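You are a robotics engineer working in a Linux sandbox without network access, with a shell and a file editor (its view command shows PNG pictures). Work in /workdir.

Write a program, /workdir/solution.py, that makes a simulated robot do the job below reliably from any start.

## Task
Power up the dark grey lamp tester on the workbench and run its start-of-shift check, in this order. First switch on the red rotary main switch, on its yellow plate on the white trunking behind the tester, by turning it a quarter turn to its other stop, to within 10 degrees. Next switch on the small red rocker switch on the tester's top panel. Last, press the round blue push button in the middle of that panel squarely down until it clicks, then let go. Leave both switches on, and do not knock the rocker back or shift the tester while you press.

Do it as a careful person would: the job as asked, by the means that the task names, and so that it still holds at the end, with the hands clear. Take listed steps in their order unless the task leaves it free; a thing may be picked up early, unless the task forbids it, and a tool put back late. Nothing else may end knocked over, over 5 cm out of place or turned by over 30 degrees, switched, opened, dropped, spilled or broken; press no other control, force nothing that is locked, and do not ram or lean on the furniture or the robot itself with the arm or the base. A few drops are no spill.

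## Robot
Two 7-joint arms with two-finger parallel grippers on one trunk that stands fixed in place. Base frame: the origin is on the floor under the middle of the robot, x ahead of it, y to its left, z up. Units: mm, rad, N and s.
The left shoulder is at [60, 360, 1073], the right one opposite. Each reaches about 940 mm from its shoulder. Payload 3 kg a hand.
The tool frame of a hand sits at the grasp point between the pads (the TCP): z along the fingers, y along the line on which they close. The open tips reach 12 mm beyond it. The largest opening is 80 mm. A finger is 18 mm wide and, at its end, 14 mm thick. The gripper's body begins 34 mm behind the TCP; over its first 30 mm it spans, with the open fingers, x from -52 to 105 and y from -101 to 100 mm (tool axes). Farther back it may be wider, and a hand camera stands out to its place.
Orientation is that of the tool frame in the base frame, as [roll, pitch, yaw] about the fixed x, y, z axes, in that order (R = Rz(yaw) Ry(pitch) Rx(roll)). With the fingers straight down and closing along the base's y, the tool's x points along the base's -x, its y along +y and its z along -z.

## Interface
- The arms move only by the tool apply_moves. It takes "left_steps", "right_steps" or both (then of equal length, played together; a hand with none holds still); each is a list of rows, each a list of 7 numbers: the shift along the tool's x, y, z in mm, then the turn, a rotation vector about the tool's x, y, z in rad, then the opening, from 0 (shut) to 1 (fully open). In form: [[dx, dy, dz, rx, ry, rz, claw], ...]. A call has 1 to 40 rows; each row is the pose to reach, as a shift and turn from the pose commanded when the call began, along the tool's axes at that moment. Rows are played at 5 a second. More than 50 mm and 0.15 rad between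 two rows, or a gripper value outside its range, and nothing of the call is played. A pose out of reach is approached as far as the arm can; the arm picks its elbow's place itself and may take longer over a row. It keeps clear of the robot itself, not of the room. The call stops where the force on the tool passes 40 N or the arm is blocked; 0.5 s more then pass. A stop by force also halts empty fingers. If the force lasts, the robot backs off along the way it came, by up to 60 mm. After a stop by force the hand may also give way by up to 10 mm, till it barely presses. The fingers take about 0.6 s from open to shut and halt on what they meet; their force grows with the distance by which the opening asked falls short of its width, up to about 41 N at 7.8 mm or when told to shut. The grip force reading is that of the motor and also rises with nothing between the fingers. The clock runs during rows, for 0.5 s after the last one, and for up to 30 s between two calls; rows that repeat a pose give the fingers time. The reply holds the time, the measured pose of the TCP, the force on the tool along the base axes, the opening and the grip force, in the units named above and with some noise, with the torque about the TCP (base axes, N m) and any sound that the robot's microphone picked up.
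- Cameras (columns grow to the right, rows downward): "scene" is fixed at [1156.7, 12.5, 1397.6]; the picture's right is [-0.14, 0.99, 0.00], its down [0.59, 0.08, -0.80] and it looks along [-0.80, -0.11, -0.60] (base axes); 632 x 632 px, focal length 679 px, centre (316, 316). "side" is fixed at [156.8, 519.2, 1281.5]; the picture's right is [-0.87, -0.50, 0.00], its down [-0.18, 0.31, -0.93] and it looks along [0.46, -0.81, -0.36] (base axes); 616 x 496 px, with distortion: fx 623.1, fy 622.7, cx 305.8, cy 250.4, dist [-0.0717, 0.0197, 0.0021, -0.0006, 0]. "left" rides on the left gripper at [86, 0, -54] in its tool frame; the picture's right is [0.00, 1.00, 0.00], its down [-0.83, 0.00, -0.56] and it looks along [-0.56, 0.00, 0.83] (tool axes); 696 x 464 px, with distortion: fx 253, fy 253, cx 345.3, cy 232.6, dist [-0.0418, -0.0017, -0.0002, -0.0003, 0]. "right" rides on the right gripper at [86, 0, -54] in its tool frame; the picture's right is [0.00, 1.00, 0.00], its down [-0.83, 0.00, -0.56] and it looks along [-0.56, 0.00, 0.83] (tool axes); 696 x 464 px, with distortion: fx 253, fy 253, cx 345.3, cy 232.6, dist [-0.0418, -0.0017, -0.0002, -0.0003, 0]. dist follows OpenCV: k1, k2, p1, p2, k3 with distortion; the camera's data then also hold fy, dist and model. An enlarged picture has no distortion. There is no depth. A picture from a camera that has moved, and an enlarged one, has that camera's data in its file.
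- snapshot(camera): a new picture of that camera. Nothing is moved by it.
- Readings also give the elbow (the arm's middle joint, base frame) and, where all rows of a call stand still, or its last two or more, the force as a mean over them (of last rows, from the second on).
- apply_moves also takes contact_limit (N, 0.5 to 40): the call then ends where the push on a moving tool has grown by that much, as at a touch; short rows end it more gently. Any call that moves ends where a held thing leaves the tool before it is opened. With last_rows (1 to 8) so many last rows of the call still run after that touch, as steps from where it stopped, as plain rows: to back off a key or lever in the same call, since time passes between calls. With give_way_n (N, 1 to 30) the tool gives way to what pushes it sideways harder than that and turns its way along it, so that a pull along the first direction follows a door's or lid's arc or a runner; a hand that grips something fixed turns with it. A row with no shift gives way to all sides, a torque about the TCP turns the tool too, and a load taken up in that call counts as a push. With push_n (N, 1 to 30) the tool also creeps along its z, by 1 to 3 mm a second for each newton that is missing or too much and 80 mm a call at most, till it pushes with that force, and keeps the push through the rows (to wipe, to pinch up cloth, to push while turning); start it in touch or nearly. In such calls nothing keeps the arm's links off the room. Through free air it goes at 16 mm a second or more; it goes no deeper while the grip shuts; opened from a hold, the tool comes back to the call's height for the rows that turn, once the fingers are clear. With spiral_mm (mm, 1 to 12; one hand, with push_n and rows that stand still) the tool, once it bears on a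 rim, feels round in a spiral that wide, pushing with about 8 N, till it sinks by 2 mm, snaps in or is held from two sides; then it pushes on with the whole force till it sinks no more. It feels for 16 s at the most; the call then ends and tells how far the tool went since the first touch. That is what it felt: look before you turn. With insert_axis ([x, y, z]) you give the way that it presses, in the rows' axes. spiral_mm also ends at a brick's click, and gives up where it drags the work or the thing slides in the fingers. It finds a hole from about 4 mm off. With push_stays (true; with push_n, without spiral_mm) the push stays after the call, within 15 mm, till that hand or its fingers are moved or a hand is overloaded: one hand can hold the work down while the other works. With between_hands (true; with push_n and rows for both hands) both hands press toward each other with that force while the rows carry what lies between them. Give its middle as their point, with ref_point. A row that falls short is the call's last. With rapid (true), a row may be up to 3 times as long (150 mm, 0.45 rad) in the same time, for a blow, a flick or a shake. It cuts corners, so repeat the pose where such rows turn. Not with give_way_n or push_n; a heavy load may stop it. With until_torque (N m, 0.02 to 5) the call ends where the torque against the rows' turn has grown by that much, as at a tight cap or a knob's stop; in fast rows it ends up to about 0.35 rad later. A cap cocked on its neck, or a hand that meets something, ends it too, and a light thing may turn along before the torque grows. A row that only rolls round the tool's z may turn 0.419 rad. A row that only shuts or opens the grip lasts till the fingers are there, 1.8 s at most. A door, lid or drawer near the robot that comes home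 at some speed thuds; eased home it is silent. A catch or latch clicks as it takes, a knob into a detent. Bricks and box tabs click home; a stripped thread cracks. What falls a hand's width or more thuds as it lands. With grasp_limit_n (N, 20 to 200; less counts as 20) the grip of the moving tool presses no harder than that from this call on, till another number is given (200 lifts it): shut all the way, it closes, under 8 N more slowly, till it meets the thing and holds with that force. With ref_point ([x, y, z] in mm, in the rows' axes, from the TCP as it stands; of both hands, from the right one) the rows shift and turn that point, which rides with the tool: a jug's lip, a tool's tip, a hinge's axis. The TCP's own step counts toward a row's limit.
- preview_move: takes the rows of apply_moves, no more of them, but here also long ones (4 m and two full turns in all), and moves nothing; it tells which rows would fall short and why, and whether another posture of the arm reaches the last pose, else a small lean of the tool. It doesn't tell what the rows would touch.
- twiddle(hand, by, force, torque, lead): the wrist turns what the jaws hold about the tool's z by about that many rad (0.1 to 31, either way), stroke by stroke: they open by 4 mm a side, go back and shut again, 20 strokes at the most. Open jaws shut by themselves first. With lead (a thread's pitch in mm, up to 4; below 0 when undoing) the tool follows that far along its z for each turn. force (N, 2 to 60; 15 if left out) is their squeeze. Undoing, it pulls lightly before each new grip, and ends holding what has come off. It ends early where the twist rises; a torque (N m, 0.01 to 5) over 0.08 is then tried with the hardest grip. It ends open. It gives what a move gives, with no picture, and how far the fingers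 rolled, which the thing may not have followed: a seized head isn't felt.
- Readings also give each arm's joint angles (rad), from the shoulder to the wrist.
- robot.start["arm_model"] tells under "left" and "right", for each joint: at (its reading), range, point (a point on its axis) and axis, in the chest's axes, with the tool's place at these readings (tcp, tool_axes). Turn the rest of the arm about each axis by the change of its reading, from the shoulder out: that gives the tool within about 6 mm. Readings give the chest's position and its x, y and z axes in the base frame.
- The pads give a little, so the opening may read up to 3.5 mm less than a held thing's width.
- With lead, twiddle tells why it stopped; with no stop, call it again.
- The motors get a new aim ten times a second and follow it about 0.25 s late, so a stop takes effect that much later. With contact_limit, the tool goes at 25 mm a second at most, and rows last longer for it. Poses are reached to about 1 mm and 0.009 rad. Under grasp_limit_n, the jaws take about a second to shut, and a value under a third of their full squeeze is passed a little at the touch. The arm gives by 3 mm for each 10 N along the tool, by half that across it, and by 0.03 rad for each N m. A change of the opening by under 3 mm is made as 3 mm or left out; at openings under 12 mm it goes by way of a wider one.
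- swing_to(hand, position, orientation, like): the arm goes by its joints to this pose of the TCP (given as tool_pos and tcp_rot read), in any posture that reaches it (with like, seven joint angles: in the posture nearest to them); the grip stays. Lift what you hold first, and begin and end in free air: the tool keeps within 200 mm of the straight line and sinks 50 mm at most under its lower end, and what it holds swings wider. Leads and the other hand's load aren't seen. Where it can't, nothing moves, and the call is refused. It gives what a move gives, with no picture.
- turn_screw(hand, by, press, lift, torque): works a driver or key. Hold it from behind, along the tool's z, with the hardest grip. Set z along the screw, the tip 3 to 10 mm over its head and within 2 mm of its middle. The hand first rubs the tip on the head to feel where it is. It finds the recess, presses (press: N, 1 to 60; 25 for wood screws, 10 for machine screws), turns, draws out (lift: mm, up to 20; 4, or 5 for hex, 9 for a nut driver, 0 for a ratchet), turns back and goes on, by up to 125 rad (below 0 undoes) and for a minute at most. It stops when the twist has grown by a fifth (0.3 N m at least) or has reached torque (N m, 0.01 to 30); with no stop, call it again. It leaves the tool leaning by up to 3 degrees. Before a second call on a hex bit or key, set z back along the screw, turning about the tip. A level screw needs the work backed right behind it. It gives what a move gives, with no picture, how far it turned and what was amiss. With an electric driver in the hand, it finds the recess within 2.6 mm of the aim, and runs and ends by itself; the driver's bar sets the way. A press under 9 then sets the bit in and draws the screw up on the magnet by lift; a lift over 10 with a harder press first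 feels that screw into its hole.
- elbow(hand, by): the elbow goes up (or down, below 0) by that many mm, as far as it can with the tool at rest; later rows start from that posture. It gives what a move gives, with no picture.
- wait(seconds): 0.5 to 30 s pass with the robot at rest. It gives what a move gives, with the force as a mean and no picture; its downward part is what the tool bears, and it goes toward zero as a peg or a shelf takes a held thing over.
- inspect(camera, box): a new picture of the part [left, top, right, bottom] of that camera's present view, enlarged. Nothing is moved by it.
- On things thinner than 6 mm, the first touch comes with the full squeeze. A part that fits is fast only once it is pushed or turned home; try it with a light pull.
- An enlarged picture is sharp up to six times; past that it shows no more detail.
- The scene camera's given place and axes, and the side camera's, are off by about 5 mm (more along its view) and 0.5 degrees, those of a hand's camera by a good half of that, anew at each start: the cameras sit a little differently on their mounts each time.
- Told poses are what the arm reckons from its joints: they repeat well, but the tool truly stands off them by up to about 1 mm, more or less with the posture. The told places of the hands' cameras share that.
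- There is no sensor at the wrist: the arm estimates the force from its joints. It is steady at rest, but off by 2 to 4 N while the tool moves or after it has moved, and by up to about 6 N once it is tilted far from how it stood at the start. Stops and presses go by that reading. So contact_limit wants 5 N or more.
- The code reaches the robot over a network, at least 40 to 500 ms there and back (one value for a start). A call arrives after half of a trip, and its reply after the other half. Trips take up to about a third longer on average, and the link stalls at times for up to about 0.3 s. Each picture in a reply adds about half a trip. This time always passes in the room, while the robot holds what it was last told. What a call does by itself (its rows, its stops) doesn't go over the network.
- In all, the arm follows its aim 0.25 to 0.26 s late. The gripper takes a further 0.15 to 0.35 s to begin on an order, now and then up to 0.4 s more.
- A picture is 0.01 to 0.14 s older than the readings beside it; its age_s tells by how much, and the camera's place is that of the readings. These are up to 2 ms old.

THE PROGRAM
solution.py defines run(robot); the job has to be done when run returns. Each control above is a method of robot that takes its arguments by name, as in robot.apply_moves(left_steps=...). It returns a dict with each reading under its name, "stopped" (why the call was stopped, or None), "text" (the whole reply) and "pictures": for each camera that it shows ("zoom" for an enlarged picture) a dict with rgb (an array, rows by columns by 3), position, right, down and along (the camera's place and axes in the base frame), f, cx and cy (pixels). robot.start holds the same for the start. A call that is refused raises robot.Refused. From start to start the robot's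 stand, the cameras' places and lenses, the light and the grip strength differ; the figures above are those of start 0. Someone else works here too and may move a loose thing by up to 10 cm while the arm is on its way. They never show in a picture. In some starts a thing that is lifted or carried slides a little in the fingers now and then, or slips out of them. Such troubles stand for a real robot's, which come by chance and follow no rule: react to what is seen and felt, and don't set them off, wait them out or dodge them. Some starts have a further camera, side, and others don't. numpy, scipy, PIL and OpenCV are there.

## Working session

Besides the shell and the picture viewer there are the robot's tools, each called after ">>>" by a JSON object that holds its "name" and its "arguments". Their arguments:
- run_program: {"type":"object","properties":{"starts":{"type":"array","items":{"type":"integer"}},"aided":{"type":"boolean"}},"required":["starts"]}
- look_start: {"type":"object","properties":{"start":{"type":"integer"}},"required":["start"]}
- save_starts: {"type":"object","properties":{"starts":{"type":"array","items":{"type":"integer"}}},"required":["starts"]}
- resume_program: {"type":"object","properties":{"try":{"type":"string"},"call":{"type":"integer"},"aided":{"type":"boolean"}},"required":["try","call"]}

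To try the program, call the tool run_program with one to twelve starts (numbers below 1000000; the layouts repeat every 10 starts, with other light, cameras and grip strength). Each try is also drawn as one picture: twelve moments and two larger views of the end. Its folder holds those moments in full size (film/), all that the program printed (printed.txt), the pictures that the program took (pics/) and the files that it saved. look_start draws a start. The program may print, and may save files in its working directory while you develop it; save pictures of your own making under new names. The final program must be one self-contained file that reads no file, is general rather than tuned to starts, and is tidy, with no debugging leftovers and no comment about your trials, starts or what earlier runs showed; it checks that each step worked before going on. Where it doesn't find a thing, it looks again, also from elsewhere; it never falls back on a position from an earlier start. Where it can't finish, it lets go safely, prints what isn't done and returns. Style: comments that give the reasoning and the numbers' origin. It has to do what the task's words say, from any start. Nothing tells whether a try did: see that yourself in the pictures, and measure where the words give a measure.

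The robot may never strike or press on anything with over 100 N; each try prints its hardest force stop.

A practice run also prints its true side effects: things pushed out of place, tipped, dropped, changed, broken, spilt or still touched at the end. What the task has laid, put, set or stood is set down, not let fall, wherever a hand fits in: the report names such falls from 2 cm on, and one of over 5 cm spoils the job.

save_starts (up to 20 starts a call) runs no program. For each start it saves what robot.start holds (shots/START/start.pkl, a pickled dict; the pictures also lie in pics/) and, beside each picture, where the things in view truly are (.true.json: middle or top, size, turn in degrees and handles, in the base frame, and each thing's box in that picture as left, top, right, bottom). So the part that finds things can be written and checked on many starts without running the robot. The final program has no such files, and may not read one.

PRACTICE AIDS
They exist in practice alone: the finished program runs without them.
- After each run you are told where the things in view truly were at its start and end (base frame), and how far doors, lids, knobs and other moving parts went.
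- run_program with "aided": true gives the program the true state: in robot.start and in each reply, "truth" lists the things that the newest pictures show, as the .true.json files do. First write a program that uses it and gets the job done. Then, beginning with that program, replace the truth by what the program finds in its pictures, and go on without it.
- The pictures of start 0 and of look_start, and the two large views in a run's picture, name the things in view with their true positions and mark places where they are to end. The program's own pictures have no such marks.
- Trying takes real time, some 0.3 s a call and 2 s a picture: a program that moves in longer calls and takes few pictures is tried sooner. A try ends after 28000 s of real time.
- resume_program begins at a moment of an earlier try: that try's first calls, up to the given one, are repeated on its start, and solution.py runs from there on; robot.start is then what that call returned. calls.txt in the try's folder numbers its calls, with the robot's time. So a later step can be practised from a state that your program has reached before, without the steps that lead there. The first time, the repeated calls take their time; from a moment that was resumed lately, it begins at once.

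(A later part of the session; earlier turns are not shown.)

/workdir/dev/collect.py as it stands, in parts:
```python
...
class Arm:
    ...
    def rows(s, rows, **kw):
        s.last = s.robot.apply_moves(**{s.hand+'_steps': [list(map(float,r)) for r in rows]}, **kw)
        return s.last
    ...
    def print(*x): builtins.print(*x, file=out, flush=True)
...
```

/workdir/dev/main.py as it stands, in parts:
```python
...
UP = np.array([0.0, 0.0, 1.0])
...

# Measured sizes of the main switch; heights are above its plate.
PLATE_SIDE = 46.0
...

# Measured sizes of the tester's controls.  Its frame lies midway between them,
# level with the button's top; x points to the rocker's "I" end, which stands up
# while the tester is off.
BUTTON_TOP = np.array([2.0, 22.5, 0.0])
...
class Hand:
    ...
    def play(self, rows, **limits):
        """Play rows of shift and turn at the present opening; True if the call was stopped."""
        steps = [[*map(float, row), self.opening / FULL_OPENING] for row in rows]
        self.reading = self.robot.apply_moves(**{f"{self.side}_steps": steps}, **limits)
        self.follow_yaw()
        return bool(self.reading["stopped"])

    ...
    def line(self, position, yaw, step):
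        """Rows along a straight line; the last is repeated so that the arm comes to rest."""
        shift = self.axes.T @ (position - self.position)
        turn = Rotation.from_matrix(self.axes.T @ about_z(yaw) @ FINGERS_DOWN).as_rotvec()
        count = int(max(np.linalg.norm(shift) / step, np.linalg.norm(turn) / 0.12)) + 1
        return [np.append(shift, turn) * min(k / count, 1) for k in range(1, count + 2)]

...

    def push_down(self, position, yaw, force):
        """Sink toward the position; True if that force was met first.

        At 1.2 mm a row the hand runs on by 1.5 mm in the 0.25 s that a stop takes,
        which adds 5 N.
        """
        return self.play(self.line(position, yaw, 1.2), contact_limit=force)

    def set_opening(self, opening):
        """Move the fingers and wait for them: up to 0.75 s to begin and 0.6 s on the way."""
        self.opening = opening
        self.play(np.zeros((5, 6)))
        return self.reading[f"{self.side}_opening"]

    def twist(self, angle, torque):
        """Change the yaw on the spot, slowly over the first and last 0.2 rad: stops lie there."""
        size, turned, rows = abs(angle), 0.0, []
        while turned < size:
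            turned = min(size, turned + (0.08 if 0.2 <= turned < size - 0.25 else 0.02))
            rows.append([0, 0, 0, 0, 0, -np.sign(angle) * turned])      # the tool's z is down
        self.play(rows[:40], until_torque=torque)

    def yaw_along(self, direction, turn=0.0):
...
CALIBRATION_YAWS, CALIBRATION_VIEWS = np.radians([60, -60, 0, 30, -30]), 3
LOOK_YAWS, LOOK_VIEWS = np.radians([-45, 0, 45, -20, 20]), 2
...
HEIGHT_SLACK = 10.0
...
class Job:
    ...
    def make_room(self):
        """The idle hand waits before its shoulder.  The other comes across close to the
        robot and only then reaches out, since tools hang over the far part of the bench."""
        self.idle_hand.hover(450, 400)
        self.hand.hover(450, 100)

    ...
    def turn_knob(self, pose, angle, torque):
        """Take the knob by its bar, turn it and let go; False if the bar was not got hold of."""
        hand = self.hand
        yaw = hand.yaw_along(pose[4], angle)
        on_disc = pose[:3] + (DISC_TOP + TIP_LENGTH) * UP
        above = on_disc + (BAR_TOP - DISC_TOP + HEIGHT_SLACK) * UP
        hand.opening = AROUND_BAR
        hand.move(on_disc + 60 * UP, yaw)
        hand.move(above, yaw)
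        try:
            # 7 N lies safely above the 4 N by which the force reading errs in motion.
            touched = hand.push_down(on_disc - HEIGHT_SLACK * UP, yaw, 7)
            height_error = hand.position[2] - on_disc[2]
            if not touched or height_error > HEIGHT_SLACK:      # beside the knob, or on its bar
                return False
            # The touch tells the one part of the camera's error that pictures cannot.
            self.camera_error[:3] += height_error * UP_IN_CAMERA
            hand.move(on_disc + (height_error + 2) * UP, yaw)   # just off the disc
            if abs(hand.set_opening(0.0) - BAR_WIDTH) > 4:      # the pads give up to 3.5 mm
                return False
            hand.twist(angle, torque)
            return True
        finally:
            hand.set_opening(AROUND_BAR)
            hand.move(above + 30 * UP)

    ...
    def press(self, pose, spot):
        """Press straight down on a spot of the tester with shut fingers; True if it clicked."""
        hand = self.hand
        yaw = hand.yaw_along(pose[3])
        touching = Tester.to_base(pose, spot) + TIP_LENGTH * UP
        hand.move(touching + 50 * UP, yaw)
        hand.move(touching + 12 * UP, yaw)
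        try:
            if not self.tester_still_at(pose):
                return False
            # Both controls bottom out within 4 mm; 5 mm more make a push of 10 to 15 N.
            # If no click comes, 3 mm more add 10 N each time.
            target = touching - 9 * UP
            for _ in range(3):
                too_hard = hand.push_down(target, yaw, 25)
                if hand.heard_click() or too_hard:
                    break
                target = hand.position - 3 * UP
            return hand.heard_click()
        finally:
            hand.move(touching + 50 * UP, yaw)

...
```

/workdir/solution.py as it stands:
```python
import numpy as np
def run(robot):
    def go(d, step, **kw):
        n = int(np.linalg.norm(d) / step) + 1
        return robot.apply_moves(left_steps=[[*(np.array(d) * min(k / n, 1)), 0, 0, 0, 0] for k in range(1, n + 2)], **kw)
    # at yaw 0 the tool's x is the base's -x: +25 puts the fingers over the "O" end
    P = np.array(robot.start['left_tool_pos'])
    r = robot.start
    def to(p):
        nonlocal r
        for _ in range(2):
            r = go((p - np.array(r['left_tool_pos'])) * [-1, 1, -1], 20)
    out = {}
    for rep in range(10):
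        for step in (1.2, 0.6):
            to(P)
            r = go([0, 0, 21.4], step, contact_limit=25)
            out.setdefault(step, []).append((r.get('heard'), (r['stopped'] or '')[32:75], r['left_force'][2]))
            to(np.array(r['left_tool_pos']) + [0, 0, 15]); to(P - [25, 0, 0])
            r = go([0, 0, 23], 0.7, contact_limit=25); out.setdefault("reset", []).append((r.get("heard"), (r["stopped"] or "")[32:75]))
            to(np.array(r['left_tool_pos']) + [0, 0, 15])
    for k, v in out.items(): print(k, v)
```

```bash
cd /workdir; python3 - <<'EOF'
p='dev/main.py'
s=open(p).read()
def rep(old,new):
    global s
    assert s.count(old)==1,old
    s=s.replace(old,new)
old=s[s.index("    def push_down(self"):s.index("    def set_opening")]
rep(old,'''    def push_down(self, position, yaw, force, step):
        """Sink toward the position by so many mm a row; True if that force was met first."""
        return self.play(self.line(position, yaw, step), contact_limit=force)

''')
rep('''            # 7 N lies safely above the 4 N by which the force reading errs in motion.
            touched = hand.push_down(on_disc - HEIGHT_SLACK * UP, yaw, 7)
''','''            # 7 N lies safely above the 4 N by which the force reading errs in motion.
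            # At 1.2 mm a row, the 0.25 s that a stop takes add only 5 N to that.
            touched = hand.push_down(on_disc - HEIGHT_SLACK * UP, yaw, force=7, step=1.2)
''')
rep('''            # If no click comes, 3 mm more add 10 N each time.
''','''            # If no click comes, 3 mm more add 10 N each time.  The rows are short because
            # a switch gives way all at once and the hand drops after it.
''')
rep("hand.push_down(target, yaw, 25)","hand.push_down(target, yaw, force=25, step=0.75)")
rep('''robot and only then reaches out, since tools hang over the far part of the bench."""''',
    '''robot and only then reaches out, so as not to sweep what hangs over the bench."""''')
rep("# Measured sizes of the main switch; heights are above its plate.","# Sizes of the main switch, as measured in close pictures; heights are above its plate.")
rep('''# Measured sizes of the tester's controls.  Its frame lies midway between them,
# level with the button's top; x points to the rocker's "I" end, which stands up
# while the tester is off.''','''# Sizes of the tester's controls, measured likewise.  Its frame lies midway between
# them, level with the button's top; x points to the rocker's "I" end, which stands
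# up while the tester is off.''')
rep("        self.play(rows[:40], until_torque=torque)\n","        self.play(rows[:40], until_torque=torque)       # 40 rows reach 110 degrees\n")
open(p,'w').write(s)
EOF
python3 - <<'EOF'
import numpy as np
for deg in (92,100,105,110,112,115):
    size,t,n=np.radians(deg),0,0
    while t<size:
        t=min(size,t+(0.08 if 0.2<=t<size-0.25 else 0.02)); n+=1
    print(deg,n)
EOF
cp dev/main.py solution.py; python3 -m pyflakes solution.py 2>/dev/null; awk 'length>100' solution.py; sed -n '/^class Hand/,$p' solution.py
```

```text
92 36
100 40
105 38
110 39
112 41
115 41
                   key=lambda yaw: max(0, lowest - yaw - min(turn, 0), yaw + max(turn, 0) - highest))
        yaws, needed = (CALIBRATION_YAWS, CALIBRATION_VIEWS) if calibrate else (LOOK_YAWS, LOOK_VIEWS)
class Hand:
    """One arm, moved to base-frame places with the fingers down."""

    def __init__(self, robot, side):
        self.robot, self.side = robot, side
        self.reading = robot.start
        self.start_height = self.position[2]
        self.outward = 1 if side == "left" else -1
        self.opening = min(self.reading[f"{side}_opening"], FULL_OPENING)
        self.yaw = 0.0
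        self.follow_yaw()

    @property
    def position(self):
        return np.array(self.reading[f"{self.side}_tool_pos"], float)

    @property
    def axes(self):
        return Rotation.from_euler("xyz", self.reading[f"{self.side}_tcp_rot"]).as_matrix()

    def follow_yaw(self):
        """Count the yaw on past half a turn, so that the wrist is never wound up."""
        closing_line = self.axes[:, 1]
        self.yaw += wrap(np.arctan2(-closing_line[0], closing_line[1]) - self.yaw, 2 * np.pi)

    def stretch(self, place):
        """How far the place is from this arm's shoulder, on the level."""
        start = self.robot.start
        shoulder = np.add(start["chest position"], start["arm_model"][self.side]["point"][0])
        return np.linalg.norm((place - shoulder)[:2])

    def play(self, rows, **limits):
        """Play rows of shift and turn at the present opening; True if the call was stopped."""
        steps = [[*map(float, row), self.opening / FULL_OPENING] for row in rows]
        self.reading = self.robot.apply_moves(**{f"{self.side}_steps": steps}, **limits)
        self.follow_yaw()
        return bool(self.reading["stopped"])

    def heard_click(self):
        return "click" in str(self.reading.get("heard"))

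    def line(self, position, yaw, step):
        """Rows along a straight line; the last is repeated so that the arm comes to rest."""
        shift = self.axes.T @ (position - self.position)
        turn = Rotation.from_matrix(self.axes.T @ about_z(yaw) @ FINGERS_DOWN).as_rotvec()
        count = int(max(np.linalg.norm(shift) / step, np.linalg.norm(turn) / 0.12)) + 1
        return [np.append(shift, turn) * min(k / count, 1) for k in range(1, count + 2)]

    def move(self, position, yaw=None):
        """Go straight through free air, at 35 mm and 0.12 rad a row (50 and 0.15 may be)."""
        yaw = self.yaw if yaw is None else yaw
        if abs(yaw - self.yaw) > 2.5:           # one call would take the short way round
            self.move((self.position + position) / 2, (self.yaw + yaw) / 2)
        # Rows count from the commanded pose, so coming out of a push it takes a second go.
        for tolerance in (3, 8):
            if self.play(self.line(position, yaw, 35)):
                raise Trouble(f"the {self.side} arm was stopped: {self.reading['stopped']}")
            if np.linalg.norm(self.position - position) < tolerance:
                return
        raise Trouble(f"the {self.side} arm does not reach {np.round(position)}")

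    def travel(self, position, yaw):
        """As move, but a long way starts by rising or ends by sinking, to pass over things."""
        climb = np.clip(position[2] - self.position[2], -100, 100)
        if np.linalg.norm((position - self.position)[:2]) > 60 and abs(climb) > 10:
            if climb > 0:
                self.move(self.position + climb * UP)
            else:
                self.move(position - climb * UP, yaw)
        self.move(position, yaw)

    def hover(self, ahead, aside):
        """Go so far ahead of the robot and out to this arm's side, as high as at first."""
        self.travel(np.array([ahead, self.outward * aside, self.start_height]), 0.0)

    def push_down(self, position, yaw, force, step):
        """Sink toward the position by so many mm a row; True if that force was met first."""
        return self.play(self.line(position, yaw, step), contact_limit=force)

    def set_opening(self, opening):
        """Move the fingers and wait for them: up to 0.75 s to begin and 0.6 s on the way."""
        self.opening = opening
        self.play(np.zeros((5, 6)))
        return self.reading[f"{self.side}_opening"]

    def twist(self, angle, torque):
        """Change the yaw on the spot, slowly over the first and last 0.2 rad: stops lie there."""
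        size, turned, rows = abs(angle), 0.0, []
        while turned < size:
            turned = min(size, turned + (0.08 if 0.2 <= turned < size - 0.25 else 0.02))
            rows.append([0, 0, 0, 0, 0, -np.sign(angle) * turned])      # the tool's z is down
        self.play(rows[:40], until_torque=torque)       # 40 rows reach 110 degrees

    def yaw_along(self, direction, turn=0.0):
        """The gripper is alike after half a turn: the nearest such yaw that leaves the
        wrist room for the turn to follow."""
        clockwise, anticlockwise = self.reading.get(
            f"{self.side} joints allow a turn about the tool's z of", (np.pi, -np.pi))
        lowest, highest = self.yaw - clockwise, self.yaw - anticlockwise
        nearest = self.yaw + wrap(direction - self.yaw, np.pi)
        return min((nearest, nearest + np.pi, nearest - np.pi),
                   key=lambda yaw: max(0, lowest - yaw - min(turn, 0), yaw + max(turn, 0) - highest))

    def close_picture(self, half_height):
        """The middle of this hand's view, enlarged; half_height in pixels of the whole view."""
        whole = self.robot.start["pictures"][self.side]
        x, y, half_width = whole["cx"], whole["cy"], 1.5 * half_height
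        box = [round(edge) for edge in (x - half_width, y - half_height,
                                        x + half_width, y + half_height)]
        return self.robot.inspect(camera=self.side, box=box)["pictures"]["zoom"]


# ------------------------------------------------------------------ the job

# The hand camera's axis crosses the tool's 74 mm beyond the TCP, so from this height
# a thing lies in the middle of the picture, and the tips clear the knob by 46 mm.
LOOK_HEIGHT = 80.0
# Yaws to look from.  Those past the number needed are spares, should a glint spoil a view.
CALIBRATION_YAWS, CALIBRATION_VIEWS = np.radians([60, -60, 0, 30, -30]), 3
LOOK_YAWS, LOOK_VIEWS = np.radians([-45, 0, 45, -20, 20]), 2
# Until something has been touched, heights may be off by 2.5 times the camera's spread.
HEIGHT_SLACK = 10.0
# 7 mm free on each side of the bar, yet the tips still come down on the disc.
AROUND_BAR = BAR_WIDTH + 14


class Job:
    """The three steps, and what has been learnt on the way."""

    def __init__(self, robot):
        self.robot = robot
        self.left_to_do = ["switch on the main switch", "switch on the rocker",
                           "press the test button"]
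        self.camera_error = np.zeros(6)
        self.calibrated = False
        pictures = robot.start["pictures"].values()
        self.places = {thing: triangulate(rays(thing, pictures)) for thing in (MainSwitch, Tester)}
        # One hand does it all, so one calibration serves: the one that stretches less.
        known = [place for place in self.places.values() if place is not None]
        self.hand, self.idle_hand = sorted(
            (Hand(robot, "left"), Hand(robot, "right")),
            key=lambda hand: max(map(hand.stretch, known), default=0))

    def make_room(self):
        """The idle hand waits before its shoulder.  The other comes across close to the
        robot and only then reaches out, so as not to sweep what hangs over the bench."""
        self.idle_hand.hover(450, 400)
        self.hand.hover(450, 100)

    def withdraw(self):
        self.hand.move(self.hand.position + 40 * UP)
        self.hand.hover(450, 100)

    # -------------------------------------------------------------- looking

    def search(self, thing):
        """Look afresh with every camera, the hand at several places over the bench."""
        found = []
        for ahead, aside in ((450, 100), (480, -50), (600, 50), (400, 200)):
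            self.hand.hover(ahead, aside)
            found += rays(thing, (self.robot.snapshot(camera=name)["pictures"][name]
                                  for name in self.robot.start["pictures"]))
            place = triangulate(found)
            if place is not None:
                return place
        raise Trouble(f"{thing.name} is nowhere to be seen")

    def look_closely(self, thing, place):
        """The thing's pose from close views that agree with each other, or None."""
        calibrate = not self.calibrated
        yaws, needed = (CALIBRATION_YAWS, CALIBRATION_VIEWS) if calibrate else (LOOK_YAWS, LOOK_VIEWS)
        views = []
        for yaw in yaws:
            self.hand.travel(place + LOOK_HEIGHT * UP, yaw)
            picture = self.hand.close_picture(90)       # takes in 50 mm round the place
            seen = recognise(thing, picture, place, self.camera_error)
            if seen is None:
                continue
            pose, outlines = seen
            place = pose[:3]
            views.append((picture, outlines))
            if len(views) >= needed:
                pose, error, worst = fit(thing, views[-needed:], pose, self.camera_error, calibrate)
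                if worst < WORST_MISFIT:
                    self.camera_error, self.calibrated = error, True
                    return pose
        return None

    def measure(self, thing):
        """The thing's pose as it is now; if it has gone from its place, it is sought anew."""
        place = self.places[thing]
        for _ in range(3):
            pose = self.look_closely(thing, self.search(thing) if place is None else place)
            if pose is not None:
                self.places[thing] = pose[:3]
                return pose
            place = None
        raise Trouble(f"{thing.name} cannot be made out from close by")

    def tester_still_at(self, pose):
        """A last glance past the fingers, which may hide one of the two controls."""
        picture = self.hand.close_picture(130)
        hsv = to_hsv(picture["rgb"])
        # A misfit of 1.8 mm is a shift of 2.5 mm, which the rocker still forgives.
        return any(rms(misfit(shape, outline, picture, self.camera_error)) < 1.8
                   for shape, colour in zip(Tester.shapes(pose), ("blue", "red"))
                   for outline in patches(hsv, colour))

    # -------------------------------------------------------------- the main switch

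    def turn_knob(self, pose, angle, torque):
        """Take the knob by its bar, turn it and let go; False if the bar was not got hold of."""
        hand = self.hand
        yaw = hand.yaw_along(pose[4], angle)
        on_disc = pose[:3] + (DISC_TOP + TIP_LENGTH) * UP
        above = on_disc + (BAR_TOP - DISC_TOP + HEIGHT_SLACK) * UP
        hand.opening = AROUND_BAR
        hand.move(on_disc + 60 * UP, yaw)
        hand.move(above, yaw)
        try:
            # 7 N lies safely above the 4 N by which the force reading errs in motion.
            # At 1.2 mm a row, the 0.25 s that a stop takes add only 5 N to that.
            touched = hand.push_down(on_disc - HEIGHT_SLACK * UP, yaw, force=7, step=1.2)
            height_error = hand.position[2] - on_disc[2]
            if not touched or height_error > HEIGHT_SLACK:      # beside the knob, or on its bar
                return False
            # The touch tells the one part of the camera's error that pictures cannot.
            self.camera_error[:3] += height_error * UP_IN_CAMERA
            hand.move(on_disc + (height_error + 2) * UP, yaw)   # just off the disc
            if abs(hand.set_opening(0.0) - BAR_WIDTH) > 4:      # the pads give up to 3.5 mm
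                return False
            hand.twist(angle, torque)
            return True
        finally:
            hand.set_opening(AROUND_BAR)
            hand.move(above + 30 * UP)

    def switch_on_main(self):
        """Turn the knob to its other stop, and see in pictures how far it went."""
        pose = self.measure(MainSwitch)
        off_yaw, turned = pose[4], 0.0
        way = -1                                # such switches go on clockwise, as a rule
        # The torque reading wanders by 0.3 N m; a stiff knob gets a little more later.
        for torque in (0.6, 0.6, 0.9, 0.9):
            # Two degrees over take up the arm's give, so that the stop is reached.
            held = self.turn_knob(pose, way * (QUARTER_TURN - turned + np.radians(2)), torque)
            pose = self.measure(MainSwitch)
            # The bar is alike after half a turn: read its turn between -45 and 135 degrees.
            turned = wrap(way * (pose[4] - off_yaw) - np.pi / 4, np.pi) + np.pi / 4
            if abs(turned - QUARTER_TURN) < np.radians(5):      # half of what is allowed
                print(f"Main switch on: turned by {np.degrees(turned):.0f} degrees.")
                self.left_to_do.pop(0)
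                return
            if held and turned < np.radians(10):                # it rests on the stop that way
                way, turned = -way, -turned
        raise Trouble(f"the main switch turned by only {np.degrees(turned):.0f} degrees")

    # -------------------------------------------------------------- the tester

    def press(self, pose, spot):
        """Press straight down on a spot of the tester with shut fingers; True if it clicked."""
        hand = self.hand
        yaw = hand.yaw_along(pose[3])
        touching = Tester.to_base(pose, spot) + TIP_LENGTH * UP
        hand.move(touching + 50 * UP, yaw)
        hand.move(touching + 12 * UP, yaw)
        try:
            if not self.tester_still_at(pose):
                return False
            # Both controls bottom out within 4 mm; 5 mm more make a push of 10 to 15 N.
            # If no click comes, 3 mm more add 10 N each time.  The rows are short because
            # a switch gives way all at once and the hand drops after it.
            target = touching - 9 * UP
            for _ in range(3):
                too_hard = hand.push_down(target, yaw, force=25, step=0.75)
                if hand.heard_click() or too_hard:
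                    break
                target = hand.position - 3 * UP
            return hand.heard_click()
        finally:
            hand.move(touching + 50 * UP, yaw)

    def run_tester(self):
        """Rocker, then button, with a new look before and after each press."""
        # The fingers are longer than the rocker, so they stand off toward the "I" end
        # with their edge 3.5 mm past the pivot: about halfway along the raised half.
        raised_end = ROCKER_TOP + ROCKER_LENGTH / 2 * np.sin(ROCKER_TILT)
        rocker_spot = ROCKER_PIVOT + [3.5 + FINGER_WIDTH / 2, 0, raised_end]
        self.hand.opening = 0.0                 # they shut on the way over
        pressed_at = None
        for _ in range(8):                      # three rounds do it, the rest are retries
            pose = self.measure(Tester)
            # In doubt the rocker counts as off: a second press on "I" does no harm.
            if pose[4] < ROCKER_TILT / 4:
                self.left_to_do = ["switch on the rocker", "press the test button"]
                pressed_at = None               # a test without power does not count
                self.press(pose, rocker_spot)
            elif pressed_at is None:
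                self.left_to_do = ["press the test button"]
                if self.press(pose, BUTTON_TOP):
                    pressed_at = pose[:3]
            else:
                shift = np.linalg.norm((pose[:3] - pressed_at)[:2])
                print(f"Rocker on, test button clicked and let go; "
                      f"the tester stands {shift:.1f} mm from where it stood before that.")
                self.left_to_do = []
                return
        raise Trouble("the tester's controls do not answer to pressing")


def run(robot):
    job = Job(robot)
    try:
        job.make_room()
        job.switch_on_main()
        job.run_tester()
    except (Trouble, robot.Refused) as trouble:
        print(f"Stopped: {trouble}.  Not done: {', '.join(job.left_to_do)}.")
    try:
        job.withdraw()
    except (Trouble, robot.Refused) as trouble:
        print(f"The hand could not go all the way back: {trouble}.")
```

```bash
cd /workdir; python3 - <<'EOF'
p='dev/main.py'
s=open(p).read()
def rep(old,new):
    global s
    assert s.count(old)==1,old
    s=s.replace(old,new)
rep('''        lowest, highest = self.yaw - clockwise, self.yaw - anticlockwise
''','''        lowest = self.yaw - clockwise - min(turn, 0)
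        highest = self.yaw - anticlockwise - max(turn, 0)
''')
rep("key=lambda yaw: max(0, lowest - yaw - min(turn, 0), yaw + max(turn, 0) - highest))","key=lambda yaw: max(0, lowest - yaw, yaw - highest))")
rep('''        yaws, needed = (CALIBRATION_YAWS, CALIBRATION_VIEWS) if calibrate else (LOOK_YAWS, LOOK_VIEWS)
''','''        yaws = CALIBRATION_YAWS if calibrate else LOOK_YAWS
        needed = CALIBRATION_VIEWS if calibrate else LOOK_VIEWS
''')
rep("# 40 rows reach 110 degrees","# a call's most; enough for 100 degrees")
open(p,'w').write(s)
EOF
cp dev/main.py solution.py; awk 'length>100' solution.py; python3 -c "import solution"; grep -n -i -E "open\(|pickle|truth|start [0-9]|trial[s ]|earlier" solution.py; md5sum solution.py
```

```text
66dcea852dc2b5d774ab92f8456e48a9  solution.py
```

>>> {"name": "run_program", "arguments": {"starts": [1000,2311,4522,7733,10444,25855,38166,51977,64288,77399]}}

```text
start 1000: the program ran to its end; ended at 88 s after 49 calls; force stops 0; side effects: none; picture: runs/021_start1000/film.png
truly, at the start (base frame, mm): red main switch middle [741.0, 25.0, 781.0], turned to 0.0 degrees (shut 0.0, open 90.0); tester switch middle [563.0, -150.0, 814.0], turned to -12.0 degrees (shut -12.0, open 12.0); blue test button middle [567.0, -105.0, 816.0], slid to -0.0 (shut 0.0, open 4.0); yellow parts tray middle [585.0, 65.0, 774.0], turned -90.0 degrees; blue parts tray middle [585.0, 165.0, 774.0], turned -90.0 degrees; lamp tester middle [575.0, -100.0, 789.0], turned -90.0 degrees; tester cord middle [669.0, -79.0, 772.0]; tester plug middle [742.0, -160.0, 785.0], turned -90.0 degrees
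truly, at the end (base frame, mm): red main switch middle [741.0, 25.0, 781.0], turned to 90.0 degrees (shut 0.0, open 90.0); tester switch middle [563.0, -150.0, 814.0], turned to 12.0 degrees (shut -12.0, open 12.0); blue test button middle [567.0, -105.0, 816.0], slid to -0.0 (shut 0.0, open 4.0); yellow parts tray middle [585.0, 65.0, 774.0], turned -90.0 degrees; blue parts tray middle [585.0, 165.0, 774.0], turned -90.0 degrees; lamp tester middle [575.0, -100.0, 789.0], turned -90.0 degrees; tester cord middle [669.0, -79.0, 772.0]
truly, parts that move: red main switch turns from 0 (shut) to 90 (open) degrees: 0 at the start, 0 to 90 on the way, 90 at the end; tester switch turns from -12 (shut) to 12 (open) degrees: -12 at the start, -12 to 12 on the way, 12 at the end; blue test button slides from 0 (shut) to 4 (open) mm: -0 at the start, -0 to 4 on the way, -0 at the end; feeder switch turns from -12 (shut) to 12 (open) degrees: -12 at the start, -12 to -12 on the way, -12 at the end; feeder speed knob turns from 0 (shut) to 180 (open) degrees: 0 at the start, 0 to 0 on the way, 0 at the end; tool drawer slides from 0 (shut) to 270 (open) mm: 0 at the start, 0 to 0 on the way, 0 at the end
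Main switch on: turned by 90 degrees.
Rocker on, test button clicked and let go; the tester stands 0.2 mm from where it stood before that.

start 2311: the program ran to its end; ended at 95 s after 49 calls; force stops 0; side effects: none; picture: runs/021_start2311/film.png
truly, at the start (base frame, mm): red main switch middle [741.0, 125.0, 781.0], turned to 0.0 degrees (shut 0.0, open 90.0); tester switch middle [563.0, -50.0, 814.0], turned to -12.0 degrees (shut -12.0, open 12.0); blue test button middle [567.0, -5.0, 816.0], slid to -0.0 (shut 0.0, open 4.0); black screw middle [610.0, 252.0, 766.0], turned -176.0 degrees; blue parts tray middle [585.0, 265.0, 774.0], turned -90.0 degrees; yellow parts tray middle [585.0, 165.0, 774.0], turned -90.0 degrees; lamp tester middle [575.0, 0.0, 789.0], turned -90.0 degrees; tester plug middle [742.0, -60.0, 785.0], turned -90.0 degrees; tester cord middle [669.0, 21.0, 772.0]; driver start lever middle [647.0, 607.0, 927.0], turned to -0.0 degrees (shut 0.0, open 4.0); feeder switch middle [871.0, 428.0, 800.0], turned to -12.0 degrees (shut -12.0, open 12.0); grey dust mask middle [1005.0, 489.0, 1115.0], turned -90.0 degrees; screwdriver cord middle [823.0, 483.0, 801.0]; electric screwdriver middle [633.0, 620.0, 944.0], turned -95.0 degrees
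truly, at the end (base frame, mm): red main switch middle [741.0, 125.0, 781.0], turned to 90.0 degrees (shut 0.0, open 90.0); tester switch middle [563.0, -50.0, 814.0], turned to 12.0 degrees (shut -12.0, open 12.0); blue test button middle [567.0, -5.0, 816.0], slid to -0.0 (shut 0.0, open 4.0); lamp tester middle [575.0, 0.0, 789.0], turned -90.0 degrees; yellow parts tray middle [585.0, 165.0, 774.0], turned -90.0 degrees; blue parts tray middle [585.0, 265.0, 774.0], turned -90.0 degrees; black screw middle [610.0, 252.0, 766.0], turned -176.0 degrees; tester cord middle [669.0, 21.0, 772.0]
truly, parts that move: red main switch turns from 0 (shut) to 90 (open) degrees: 0 at the start, 0 to 90 on the way, 90 at the end; tester switch turns from -12 (shut) to 12 (open) degrees: -12 at the start, -12 to 12 on the way, 12 at the end; blue test button slides from 0 (shut) to 4 (open) mm: -0 at the start, -0 to 4 on the way, -0 at the end; driver start lever turns from 0 (shut) to 4 (open) degrees: -0 at the start, -0 to -0 on the way, -0 at the end; feeder switch turns from -12 (shut) to 12 (open) degrees: -12 at the start, -12 to -12 on the way, -12 at the end; feeder speed knob turns from 0 (shut) to 180 (open) degrees: 0 at the start, 0 to 0 on the way, 0 at the end
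Main switch on: turned by 90 degrees.
Rocker on, test button clicked and let go; the tester stands 0.5 mm from where it stood before that.

start 4522: the program ran to its end; ended at 87 s after 49 calls; force stops 0; side effects: none; picture: runs/021_start4522/film.png
truly, at the start (base frame, mm): red main switch middle [741.0, 75.0, 781.0], turned to 0.0 degrees (shut 0.0, open 90.0); tester switch middle [563.0, -100.0, 814.0], turned to -12.0 degrees (shut -12.0, open 12.0); blue test button middle [567.0, -55.0, 816.0], slid to -0.0 (shut 0.0, open 4.0); yellow parts tray middle [585.0, 115.0, 774.0], turned -90.0 degrees; blue parts tray middle [585.0, 215.0, 774.0], turned -90.0 degrees; black screw middle [550.0, 202.0, 766.0], turned 109.0 degrees; black screw middle [610.0, 202.0, 766.0], turned -176.0 degrees; black screw middle [580.0, 230.0, 766.0], turned -142.0 degrees; black screw middle [550.0, 230.0, 766.0], turned 0.0 degrees; black screw middle [610.0, 230.0, 766.0], turned 75.0 degrees; lamp tester middle [575.0, -50.0, 789.0], turned -90.0 degrees; tester cord middle [669.0, -29.0, 772.0]; tester plug middle [742.0, -110.0, 785.0], turned -90.0 degrees
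truly, at the end (base frame, mm): red main switch middle [741.0, 75.0, 781.0], turned to 90.0 degrees (shut 0.0, open 90.0); tester switch middle [563.0, -100.0, 814.0], turned to 12.0 degrees (shut -12.0, open 12.0); blue test button middle [567.0, -55.0, 816.0], slid to -0.0 (shut 0.0, open 4.0); yellow parts tray middle [585.0, 115.0, 774.0], turned -90.0 degrees; black screw middle [550.0, 202.0, 766.0], turned 109.0 degrees; lamp tester middle [575.0, -50.0, 789.0], turned -90.0 degrees; black screw middle [550.0, 230.0, 766.0], turned 0.0 degrees; blue parts tray middle [585.0, 215.0, 774.0], turned -90.0 degrees; black screw middle [580.0, 230.0, 766.0], turned -142.0 degrees; black screw middle [610.0, 202.0, 766.0], turned -176.0 degrees; black screw middle [610.0, 230.0, 766.0], turned 75.0 degrees; tester cord middle [669.0, -29.0, 772.0]
truly, parts that move: red main switch turns from 0 (shut) to 90 (open) degrees: 0 at the start, 0 to 90 on the way, 90 at the end; tester switch turns from -12 (shut) to 12 (open) degrees: -12 at the start, -12 to 12 on the way, 12 at the end; blue test button slides from 0 (shut) to 4 (open) mm: -0 at the start, -0 to 4 on the way, -0 at the end; feeder switch turns from -12 (shut) to 12 (open) degrees: -12 at the start, -12 to -12 on the way, -12 at the end; feeder speed knob turns from 0 (shut) to 180 (open) degrees: 0 at the start, 0 to 0 on the way, 0 at the end
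Main switch on: turned by 90 degrees.
Rocker on, test button clicked and let go; the tester stands 0.3 mm from where it stood before that.

start 7733: the program ran to its end; ended at 88 s after 49 calls; force stops 0; side effects: none; picture: runs/021_start7733/film.png
truly, at the start (base frame, mm): red main switch middle [741.0, 25.0, 781.0], turned to 0.0 degrees (shut 0.0, open 90.0); tester switch middle [563.0, -150.0, 814.0], turned to -12.0 degrees (shut -12.0, open 12.0); blue test button middle [567.0, -105.0, 816.0], slid to -0.0 (shut 0.0, open 4.0); water bottle middle [955.0, 316.0, 1200.0], turned -128.0 degrees; yellow parts tray middle [585.0, 65.0, 774.0], turned -90.0 degrees; blue parts tray middle [585.0, 165.0, 774.0], turned -90.0 degrees; tester plug middle [742.0, -160.0, 785.0], turned -90.0 degrees; tester cord middle [669.0, -79.0, 772.0]; lamp tester middle [575.0, -100.0, 789.0], turned -90.0 degrees
truly, at the end (base frame, mm): red main switch middle [741.0, 25.0, 781.0], turned to 90.0 degrees (shut 0.0, open 90.0); tester switch middle [563.0, -150.0, 814.0], turned to 12.0 degrees (shut -12.0, open 12.0); blue test button middle [567.0, -105.0, 816.0], slid to -0.0 (shut 0.0, open 4.0); yellow parts tray middle [585.0, 65.0, 774.0], turned -90.0 degrees; blue parts tray middle [585.0, 165.0, 774.0], turned -90.0 degrees; lamp tester middle [575.0, -100.0, 789.0], turned -90.0 degrees
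truly, parts that move: red main switch turns from 0 (shut) to 90 (open) degrees: 0 at the start, 0 to 90 on the way, 90 at the end; tester switch turns from -12 (shut) to 12 (open) degrees: -12 at the start, -12 to 12 on the way, 12 at the end; blue test button slides from 0 (shut) to 4 (open) mm: -0 at the start, -0 to 4 on the way, -0 at the end; feeder switch turns from -12 (shut) to 12 (open) degrees: -12 at the start, -12 to -12 on the way, -12 at the end; feeder speed knob turns from 0 (shut) to 180 (open) degrees: 0 at the start, 0 to 0 on the way, 0 at the end
Main switch on: turned by 90 degrees.
Rocker on, test button clicked and let go; the tester stands 0.1 mm from where it stood before that.

start 10444: the program ran to its end; ended at 94 s after 49 calls; force stops 0; side effects: none; picture: runs/021_start10444/film.png
truly, at the start (base frame, mm): red main switch middle [741.0, 125.0, 781.0], turned to 0.0 degrees (shut 0.0, open 90.0); tester switch middle [563.0, -50.0, 814.0], turned to -12.0 degrees (shut -12.0, open 12.0); blue test button middle [567.0, -5.0, 816.0], slid to -0.0 (shut 0.0, open 4.0); blue parts tray middle [585.0, 265.0, 774.0], turned -90.0 degrees; yellow parts tray middle [585.0, 165.0, 774.0], turned -90.0 degrees; driver start lever middle [647.0, 607.0, 927.0], turned to -0.0 degrees (shut 0.0, open 4.0); lamp tester middle [575.0, 0.0, 789.0], turned -90.0 degrees; water bottle middle [955.0, 416.0, 1200.0], turned -128.0 degrees; tester cord middle [669.0, 21.0, 772.0]; electric screwdriver middle [633.0, 620.0, 944.0], turned -95.0 degrees; screwdriver cord middle [823.0, 483.0, 801.0]; feeder switch middle [871.0, 428.0, 800.0], turned to -12.0 degrees (shut -12.0, open 12.0); torque ring middle [632.0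, 618.0, 834.0], turned to 90.0 degrees (shut 0.0, open 180.0)
truly, at the end (base frame, mm): red main switch middle [741.0, 125.0, 781.0], turned to 89.9 degrees (shut 0.0, open 90.0); tester switch middle [563.0, -50.0, 814.0], turned to 12.0 degrees (shut -12.0, open 12.0); blue test button middle [567.0, -5.0, 816.0], slid to -0.0 (shut 0.0, open 4.0); lamp tester middle [575.0, 0.0, 789.0], turned -90.0 degrees; yellow parts tray middle [585.0, 165.0, 774.0], turned -90.0 degrees; blue parts tray middle [585.0, 265.0, 774.0], turned -90.0 degrees; tester cord middle [669.0, 21.0, 772.0]; tester plug middle [742.0, -60.0, 785.0], turned -90.0 degrees
truly, parts that move: red main switch turns from 0 (shut) to 90 (open) degrees: 0 at the start, 0 to 90 on the way, 89.9 at the end; tester switch turns from -12 (shut) to 12 (open) degrees: -12 at the start, -12 to 12 on the way, 12 at the end; blue test button slides from 0 (shut) to 4 (open) mm: -0 at the start, -0 to 4 on the way, -0 at the end; driver start lever turns from 0 (shut) to 4 (open) degrees: -0 at the start, -0 to -0 on the way, -0 at the end; feeder switch turns from -12 (shut) to 12 (open) degrees: -12 at the start, -12 to -12 on the way, -12 at the end; torque ring turns from 0 (shut) to 180 (open) degrees: 90 at the start, 90 to 90 on the way, 90 at the end; feeder speed knob turns from 0 (shut) to 180 (open) degrees: 0 at the start, 0 to 0 on the way, 0 at the end
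Main switch on: turned by 90 degrees.
Rocker on, test button clicked and let go; the tester stands 0.2 mm from where it stood before that.

start 25855: the program ran to its end; ended at 101 s after 49 calls; force stops 0; side effects: none; picture: runs/021_start25855/film.png
truly, at the start (base frame, mm): red main switch middle [741.0, 75.0, 781.0], turned to 0.0 degrees (shut 0.0, open 90.0); tester switch middle [563.0, -100.0, 814.0], turned to -12.0 degrees (shut -12.0, open 12.0); blue test button middle [567.0, -55.0, 816.0], slid to -0.0 (shut 0.0, open 4.0); water bottle middle [955.0, 366.0, 1200.0], turned -128.0 degrees; blue parts tray middle [585.0, 215.0, 774.0], turned -90.0 degrees; yellow parts tray middle [585.0, 115.0, 774.0], turned -90.0 degrees; bottle cap middle [955.0, 366.0, 1308.0], turned -128.0 degrees; driver start lever middle [647.0, 557.0, 927.0], turned to -0.0 degrees (shut 0.0, open 4.0); electric screwdriver middle [633.0, 570.0, 944.0], turned -95.0 degrees; tester plug middle [742.0, -110.0, 785.0], turned -90.0 degrees; tester cord middle [669.0, -29.0, 772.0]; lamp tester middle [575.0, -50.0, 789.0], turned -90.0 degrees; grey dust mask middle [1005.0, 439.0, 1115.0], turned -90.0 degrees
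truly, at the end (base frame, mm): red main switch middle [741.0, 75.0, 781.0], turned to 90.0 degrees (shut 0.0, open 90.0); tester switch middle [563.0, -100.0, 814.0], turned to 12.0 degrees (shut -12.0, open 12.0); blue test button middle [567.0, -55.0, 816.0], slid to -0.0 (shut 0.0, open 4.0); yellow parts tray middle [585.0, 115.0, 774.0], turned -90.0 degrees; lamp tester middle [575.0, -50.0, 789.0], turned -90.0 degrees; blue parts tray middle [585.0, 215.0, 774.0], turned -90.0 degrees
truly, parts that move: red main switch turns from 0 (shut) to 90 (open) degrees: 0 at the start, 0 to 90 on the way, 90 at the end; tester switch turns from -12 (shut) to 12 (open) degrees: -12 at the start, -12 to 12 on the way, 12 at the end; blue test button slides from 0 (shut) to 4 (open) mm: -0 at the start, -0 to 4 on the way, -0 at the end; driver start lever turns from 0 (shut) to 4 (open) degrees: -0 at the start, -0 to -0 on the way, -0 at the end; feeder switch turns from -12 (shut) to 12 (open) degrees: -12 at the start, -12 to -12 on the way, -12 at the end; feeder speed knob turns from 0 (shut) to 180 (open) degrees: 0 at the start, 0 to 0 on the way, 0 at the end; tool drawer slides from 0 (shut) to 270 (open) mm: 0 at the start, 0 to 0 on the way, 0 at the end
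Main switch on: turned by 90 degrees.
Rocker on, test button clicked and let go; the tester stands 0.2 mm from where it stood before that.

start 38166: the program ran to its end; ended at 98 s after 49 calls; force stops 0; side effects: none; picture: runs/021_start38166/film.png
truly, at the start (base frame, mm): red main switch middle [741.0, 25.0, 781.0], turned to 0.0 degrees (shut 0.0, open 90.0); tester switch middle [563.0, -150.0, 814.0], turned to -12.0 degrees (shut -12.0, open 12.0); blue test button middle [567.0, -105.0, 816.0], slid to -0.0 (shut 0.0, open 4.0); blue parts tray middle [585.0, 165.0, 774.0], turned -90.0 degrees; yellow parts tray middle [585.0, 65.0, 774.0], turned -90.0 degrees; lamp tester middle [575.0, -100.0, 789.0], turned -90.0 degrees; driver start lever middle [647.0, 508.0, 927.0], turned to -0.0 degrees (shut 0.0, open 4.0); tester plug middle [742.0, -160.0, 785.0], turned -90.0 degrees; electric screwdriver middle [633.0, 520.0, 944.0], turned -95.0 degrees; tester cord middle [669.0, -79.0, 772.0]; screwdriver cord middle [823.0, 383.0, 801.0]; torque ring middle [632.0, 518.0, 834.0], turned to 90.0 degrees (shut 0.0, open 180.0); feeder switch middle [871.0, 328.0, 800.0], turned to -12.0 degrees (shut -12.0, open 12.0)
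truly, at the end (base frame, mm): red main switch middle [741.0, 25.0, 781.0], turned to 90.0 degrees (shut 0.0, open 90.0); tester switch middle [563.0, -150.0, 814.0], turned to 12.0 degrees (shut -12.0, open 12.0); blue test button middle [567.0, -105.0, 816.0], slid to -0.0 (shut 0.0, open 4.0); yellow parts tray middle [585.0, 65.0, 774.0], turned -90.0 degrees; blue parts tray middle [585.0, 165.0, 774.0], turned -90.0 degrees; lamp tester middle [575.0, -100.0, 789.0], turned -90.0 degrees; tester cord middle [669.0, -79.0, 772.0]
truly, parts that move: red main switch turns from 0 (shut) to 90 (open) degrees: 0 at the start, 0 to 90 on the way, 90 at the end; tester switch turns from -12 (shut) to 12 (open) degrees: -12 at the start, -12 to 12 on the way, 12 at the end; blue test button slides from 0 (shut) to 4 (open) mm: -0 at the start, -0 to 4 on the way, -0 at the end; driver start lever turns from 0 (shut) to 4 (open) degrees: -0 at the start, -0 to -0 on the way, -0 at the end; torque ring turns from 0 (shut) to 180 (open) degrees: 90 at the start, 90 to 90 on the way, 90 at the end; feeder switch turns from -12 (shut) to 12 (open) degrees: -12 at the start, -12 to -12 on the way, -12 at the end; feeder speed knob turns from 0 (shut) to 180 (open) degrees: 0 at the start, 0 to 0 on the way, 0 at the end
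Main switch on: turned by 90 degrees.
Rocker on, test button clicked and let go; the tester stands 0.2 mm from where it stood before that.

start 51977: the program ran to its end; ended at 83 s after 49 calls; force stops 0; side effects: none; picture: runs/021_start51977/film.png
truly, at the start (base frame, mm): red main switch middle [741.0, 125.0, 781.0], turned to 0.0 degrees (shut 0.0, open 90.0); tester switch middle [563.0, -50.0, 814.0], turned to -12.0 degrees (shut -12.0, open 12.0); blue test button middle [567.0, -5.0, 816.0], slid to -0.0 (shut 0.0, open 4.0); tester plug middle [742.0, -60.0, 785.0], turned -90.0 degrees; blue parts tray middle [585.0, 265.0, 774.0], turned -90.0 degrees; black screw middle [580.0, 280.0, 766.0], turned -142.0 degrees; yellow parts tray middle [585.0, 165.0, 774.0], turned -90.0 degrees; lamp tester middle [575.0, 0.0, 789.0], turned -90.0 degrees
truly, at the end (base frame, mm): red main switch middle [741.0, 125.0, 781.0], turned to 90.0 degrees (shut 0.0, open 90.0); tester switch middle [563.0, -50.0, 814.0], turned to 12.0 degrees (shut -12.0, open 12.0); blue test button middle [567.0, -5.0, 816.0], slid to -0.0 (shut 0.0, open 4.0); lamp tester middle [575.0, 0.0, 789.0], turned -90.0 degrees; yellow parts tray middle [585.0, 165.0, 774.0], turned -90.0 degrees; blue parts tray middle [585.0, 265.0, 774.0], turned -90.0 degrees; tester cord middle [669.0, 21.0, 772.0]
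truly, parts that move: red main switch turns from 0 (shut) to 90 (open) degrees: 0 at the start, 0 to 90 on the way, 90 at the end; tester switch turns from -12 (shut) to 12 (open) degrees: -12 at the start, -12 to 12 on the way, 12 at the end; blue test button slides from 0 (shut) to 4 (open) mm: -0 at the start, -0 to 4 on the way, -0 at the end; feeder switch turns from -12 (shut) to 12 (open) degrees: -12 at the start, -12 to -12 on the way, -12 at the end; feeder speed knob turns from 0 (shut) to 180 (open) degrees: 0 at the start, 0 to 0 on the way, 0 at the end
Main switch on: turned by 90 degrees.
Rocker on, test button clicked and let go; the tester stands 0.2 mm from where it stood before that.

start 64288: the program ran to its end; ended at 104 s after 49 calls; force stops 0; side effects: none; picture: runs/021_start64288/film.png
truly, at the start (base frame, mm): red main switch middle [741.0, 75.0, 781.0], turned to 0.0 degrees (shut 0.0, open 90.0); tester switch middle [563.0, -100.0, 814.0], turned to -12.0 degrees (shut -12.0, open 12.0); blue test button middle [567.0, -55.0, 816.0], slid to -0.0 (shut 0.0, open 4.0); lamp tester middle [575.0, -50.0, 789.0], turned -90.0 degrees; tester plug middle [742.0, -110.0, 785.0], turned -90.0 degrees; blue parts tray middle [585.0, 215.0, 774.0], turned -90.0 degrees; black screw middle [580.0, 230.0, 766.0], turned -142.0 degrees; black screw middle [550.0, 202.0, 766.0], turned 109.0 degrees; black screw middle [580.0, 202.0, 766.0], turned -33.0 degrees; driver start lever middle [647.0, 557.0, 927.0], turned to -0.0 degrees (shut 0.0, open 4.0); black screw middle [610.0, 230.0, 766.0], turned 75.0 degrees; black screw middle [610.0, 202.0, 766.0], turned -176.0 degrees; electric screwdriver middle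 [633.0, 570.0, 944.0], turned -95.0 degrees; yellow parts tray middle [585.0, 115.0, 774.0], turned -90.0 degrees; water bottle middle [955.0, 366.0, 1200.0], turned -128.0 degrees; tester cord middle [669.0, -29.0, 772.0]
truly, at the end (base frame, mm): red main switch middle [741.0, 75.0, 781.0], turned to 90.0 degrees (shut 0.0, open 90.0); tester switch middle [563.0, -100.0, 814.0], turned to 12.0 degrees (shut -12.0, open 12.0); blue test button middle [567.0, -55.0, 816.0], slid to -0.0 (shut 0.0, open 4.0); yellow parts tray middle [585.0, 115.0, 774.0], turned -90.0 degrees; black screw middle [550.0, 202.0, 766.0], turned 109.0 degrees; lamp tester middle [575.0, -50.0, 789.0], turned -90.0 degrees; black screw middle [580.0, 202.0, 766.0], turned -33.0 degrees; blue parts tray middle [585.0, 215.0, 774.0], turned -90.0 degrees; black screw middle [580.0, 230.0, 766.0], turned -142.0 degrees; black screw middle [610.0, 202.0, 766.0], turned -176.0 degrees
truly, parts that move: red main switch turns from 0 (shut) to 90 (open) degrees: 0 at the start, 0 to 90 on the way, 90 at the end; tester switch turns from -12 (shut) to 12 (open) degrees: -12 at the start, -12 to 12 on the way, 12 at the end; blue test button slides from 0 (shut) to 4 (open) mm: -0 at the start, -0 to 4 on the way, -0 at the end; driver start lever turns from 0 (shut) to 4 (open) degrees: -0 at the start, -0 to -0 on the way, -0 at the end; feeder switch turns from -12 (shut) to 12 (open) degrees: -12 at the start, -12 to -12 on the way, -12 at the end; feeder speed knob turns from 0 (shut) to 180 (open) degrees: 0 at the start, 0 to 0 on the way, 0 at the end
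Main switch on: turned by 90 degrees.
Rocker on, test button clicked and let go; the tester stands 0.3 mm from where it stood before that.

start 77399: the program ran to its end; ended at 96 s after 49 calls; force stops 0; side effects: none; picture: runs/021_start77399/film.png
truly, at the start (base frame, mm): red main switch middle [741.0, 25.0, 781.0], turned to 0.0 degrees (shut 0.0, open 90.0); tester switch middle [563.0, -150.0, 814.0], turned to -12.0 degrees (shut -12.0, open 12.0); blue test button middle [567.0, -105.0, 816.0], slid to -0.0 (shut 0.0, open 4.0); lamp tester middle [575.0, -100.0, 789.0], turned -90.0 degrees; blue parts tray middle [585.0, 165.0, 774.0], turned -90.0 degrees; yellow parts tray middle [585.0, 65.0, 774.0], turned -90.0 degrees; tester plug middle [742.0, -160.0, 785.0], turned -90.0 degrees; tester cord middle [669.0, -79.0, 772.0]; grey dust mask middle [1005.0, 389.0, 1115.0], turned -90.0 degrees; driver start lever middle [647.0, 508.0, 927.0], turned to -0.0 degrees (shut 0.0, open 4.0); feeder switch middle [871.0, 328.0, 800.0], turned to -12.0 degrees (shut -12.0, open 12.0)
truly, at the end (base frame, mm): red main switch middle [741.0, 25.0, 781.0], turned to 90.0 degrees (shut 0.0, open 90.0); tester switch middle [563.0, -150.0, 814.0], turned to 12.0 degrees (shut -12.0, open 12.0); blue test button middle [567.0, -105.0, 816.0], slid to -0.0 (shut 0.0, open 4.0); yellow parts tray middle [585.0, 65.0, 774.0], turned -90.0 degrees; blue parts tray middle [585.0, 165.0, 774.0], turned -90.0 degrees; lamp tester middle [575.0, -100.0, 789.0], turned -90.0 degrees
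truly, parts that move: red main switch turns from 0 (shut) to 90 (open) degrees: 0 at the start, 0 to 90 on the way, 90 at the end; tester switch turns from -12 (shut) to 12 (open) degrees: -12 at the start, -12 to 12 on the way, 12 at the end; blue test button slides from 0 (shut) to 4 (open) mm: -0 at the start, -0 to 4 on the way, -0 at the end; driver start lever turns from 0 (shut) to 4 (open) degrees: -0 at the start, -0 to -0 on the way, -0 at the end; feeder switch turns from -12 (shut) to 12 (open) degrees: -12 at the start, -12 to -12 on the way, -12 at the end; feeder speed knob turns from 0 (shut) to 180 (open) degrees: 0 at the start, 0 to 0 on the way, 0 at the end
Main switch on: turned by 90 degrees.
Rocker on, test button clicked and let go; the tester stands 0.1 mm from where it stood before that.
```

View /workdir/runs/021_start77399/film.png

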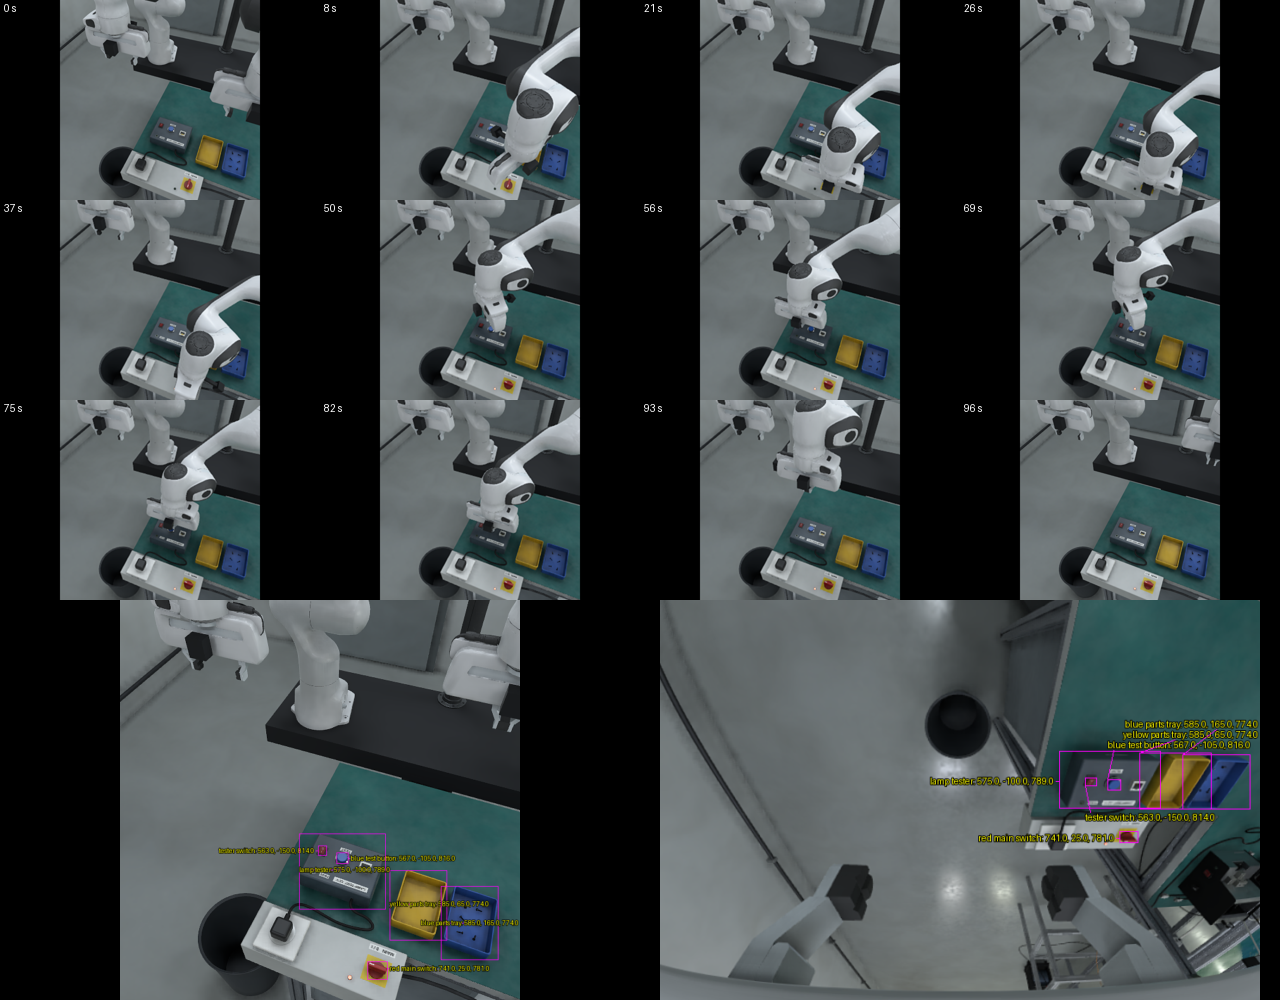

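```bash
cd /workdir; md5sum solution.py runs/021_start77399/solution.py
```

```text
66dcea852dc2b5d774ab92f8456e48a9  solution.py
66dcea852dc2b5d774ab92f8456e48a9  runs/021_start77399/solution.py
```

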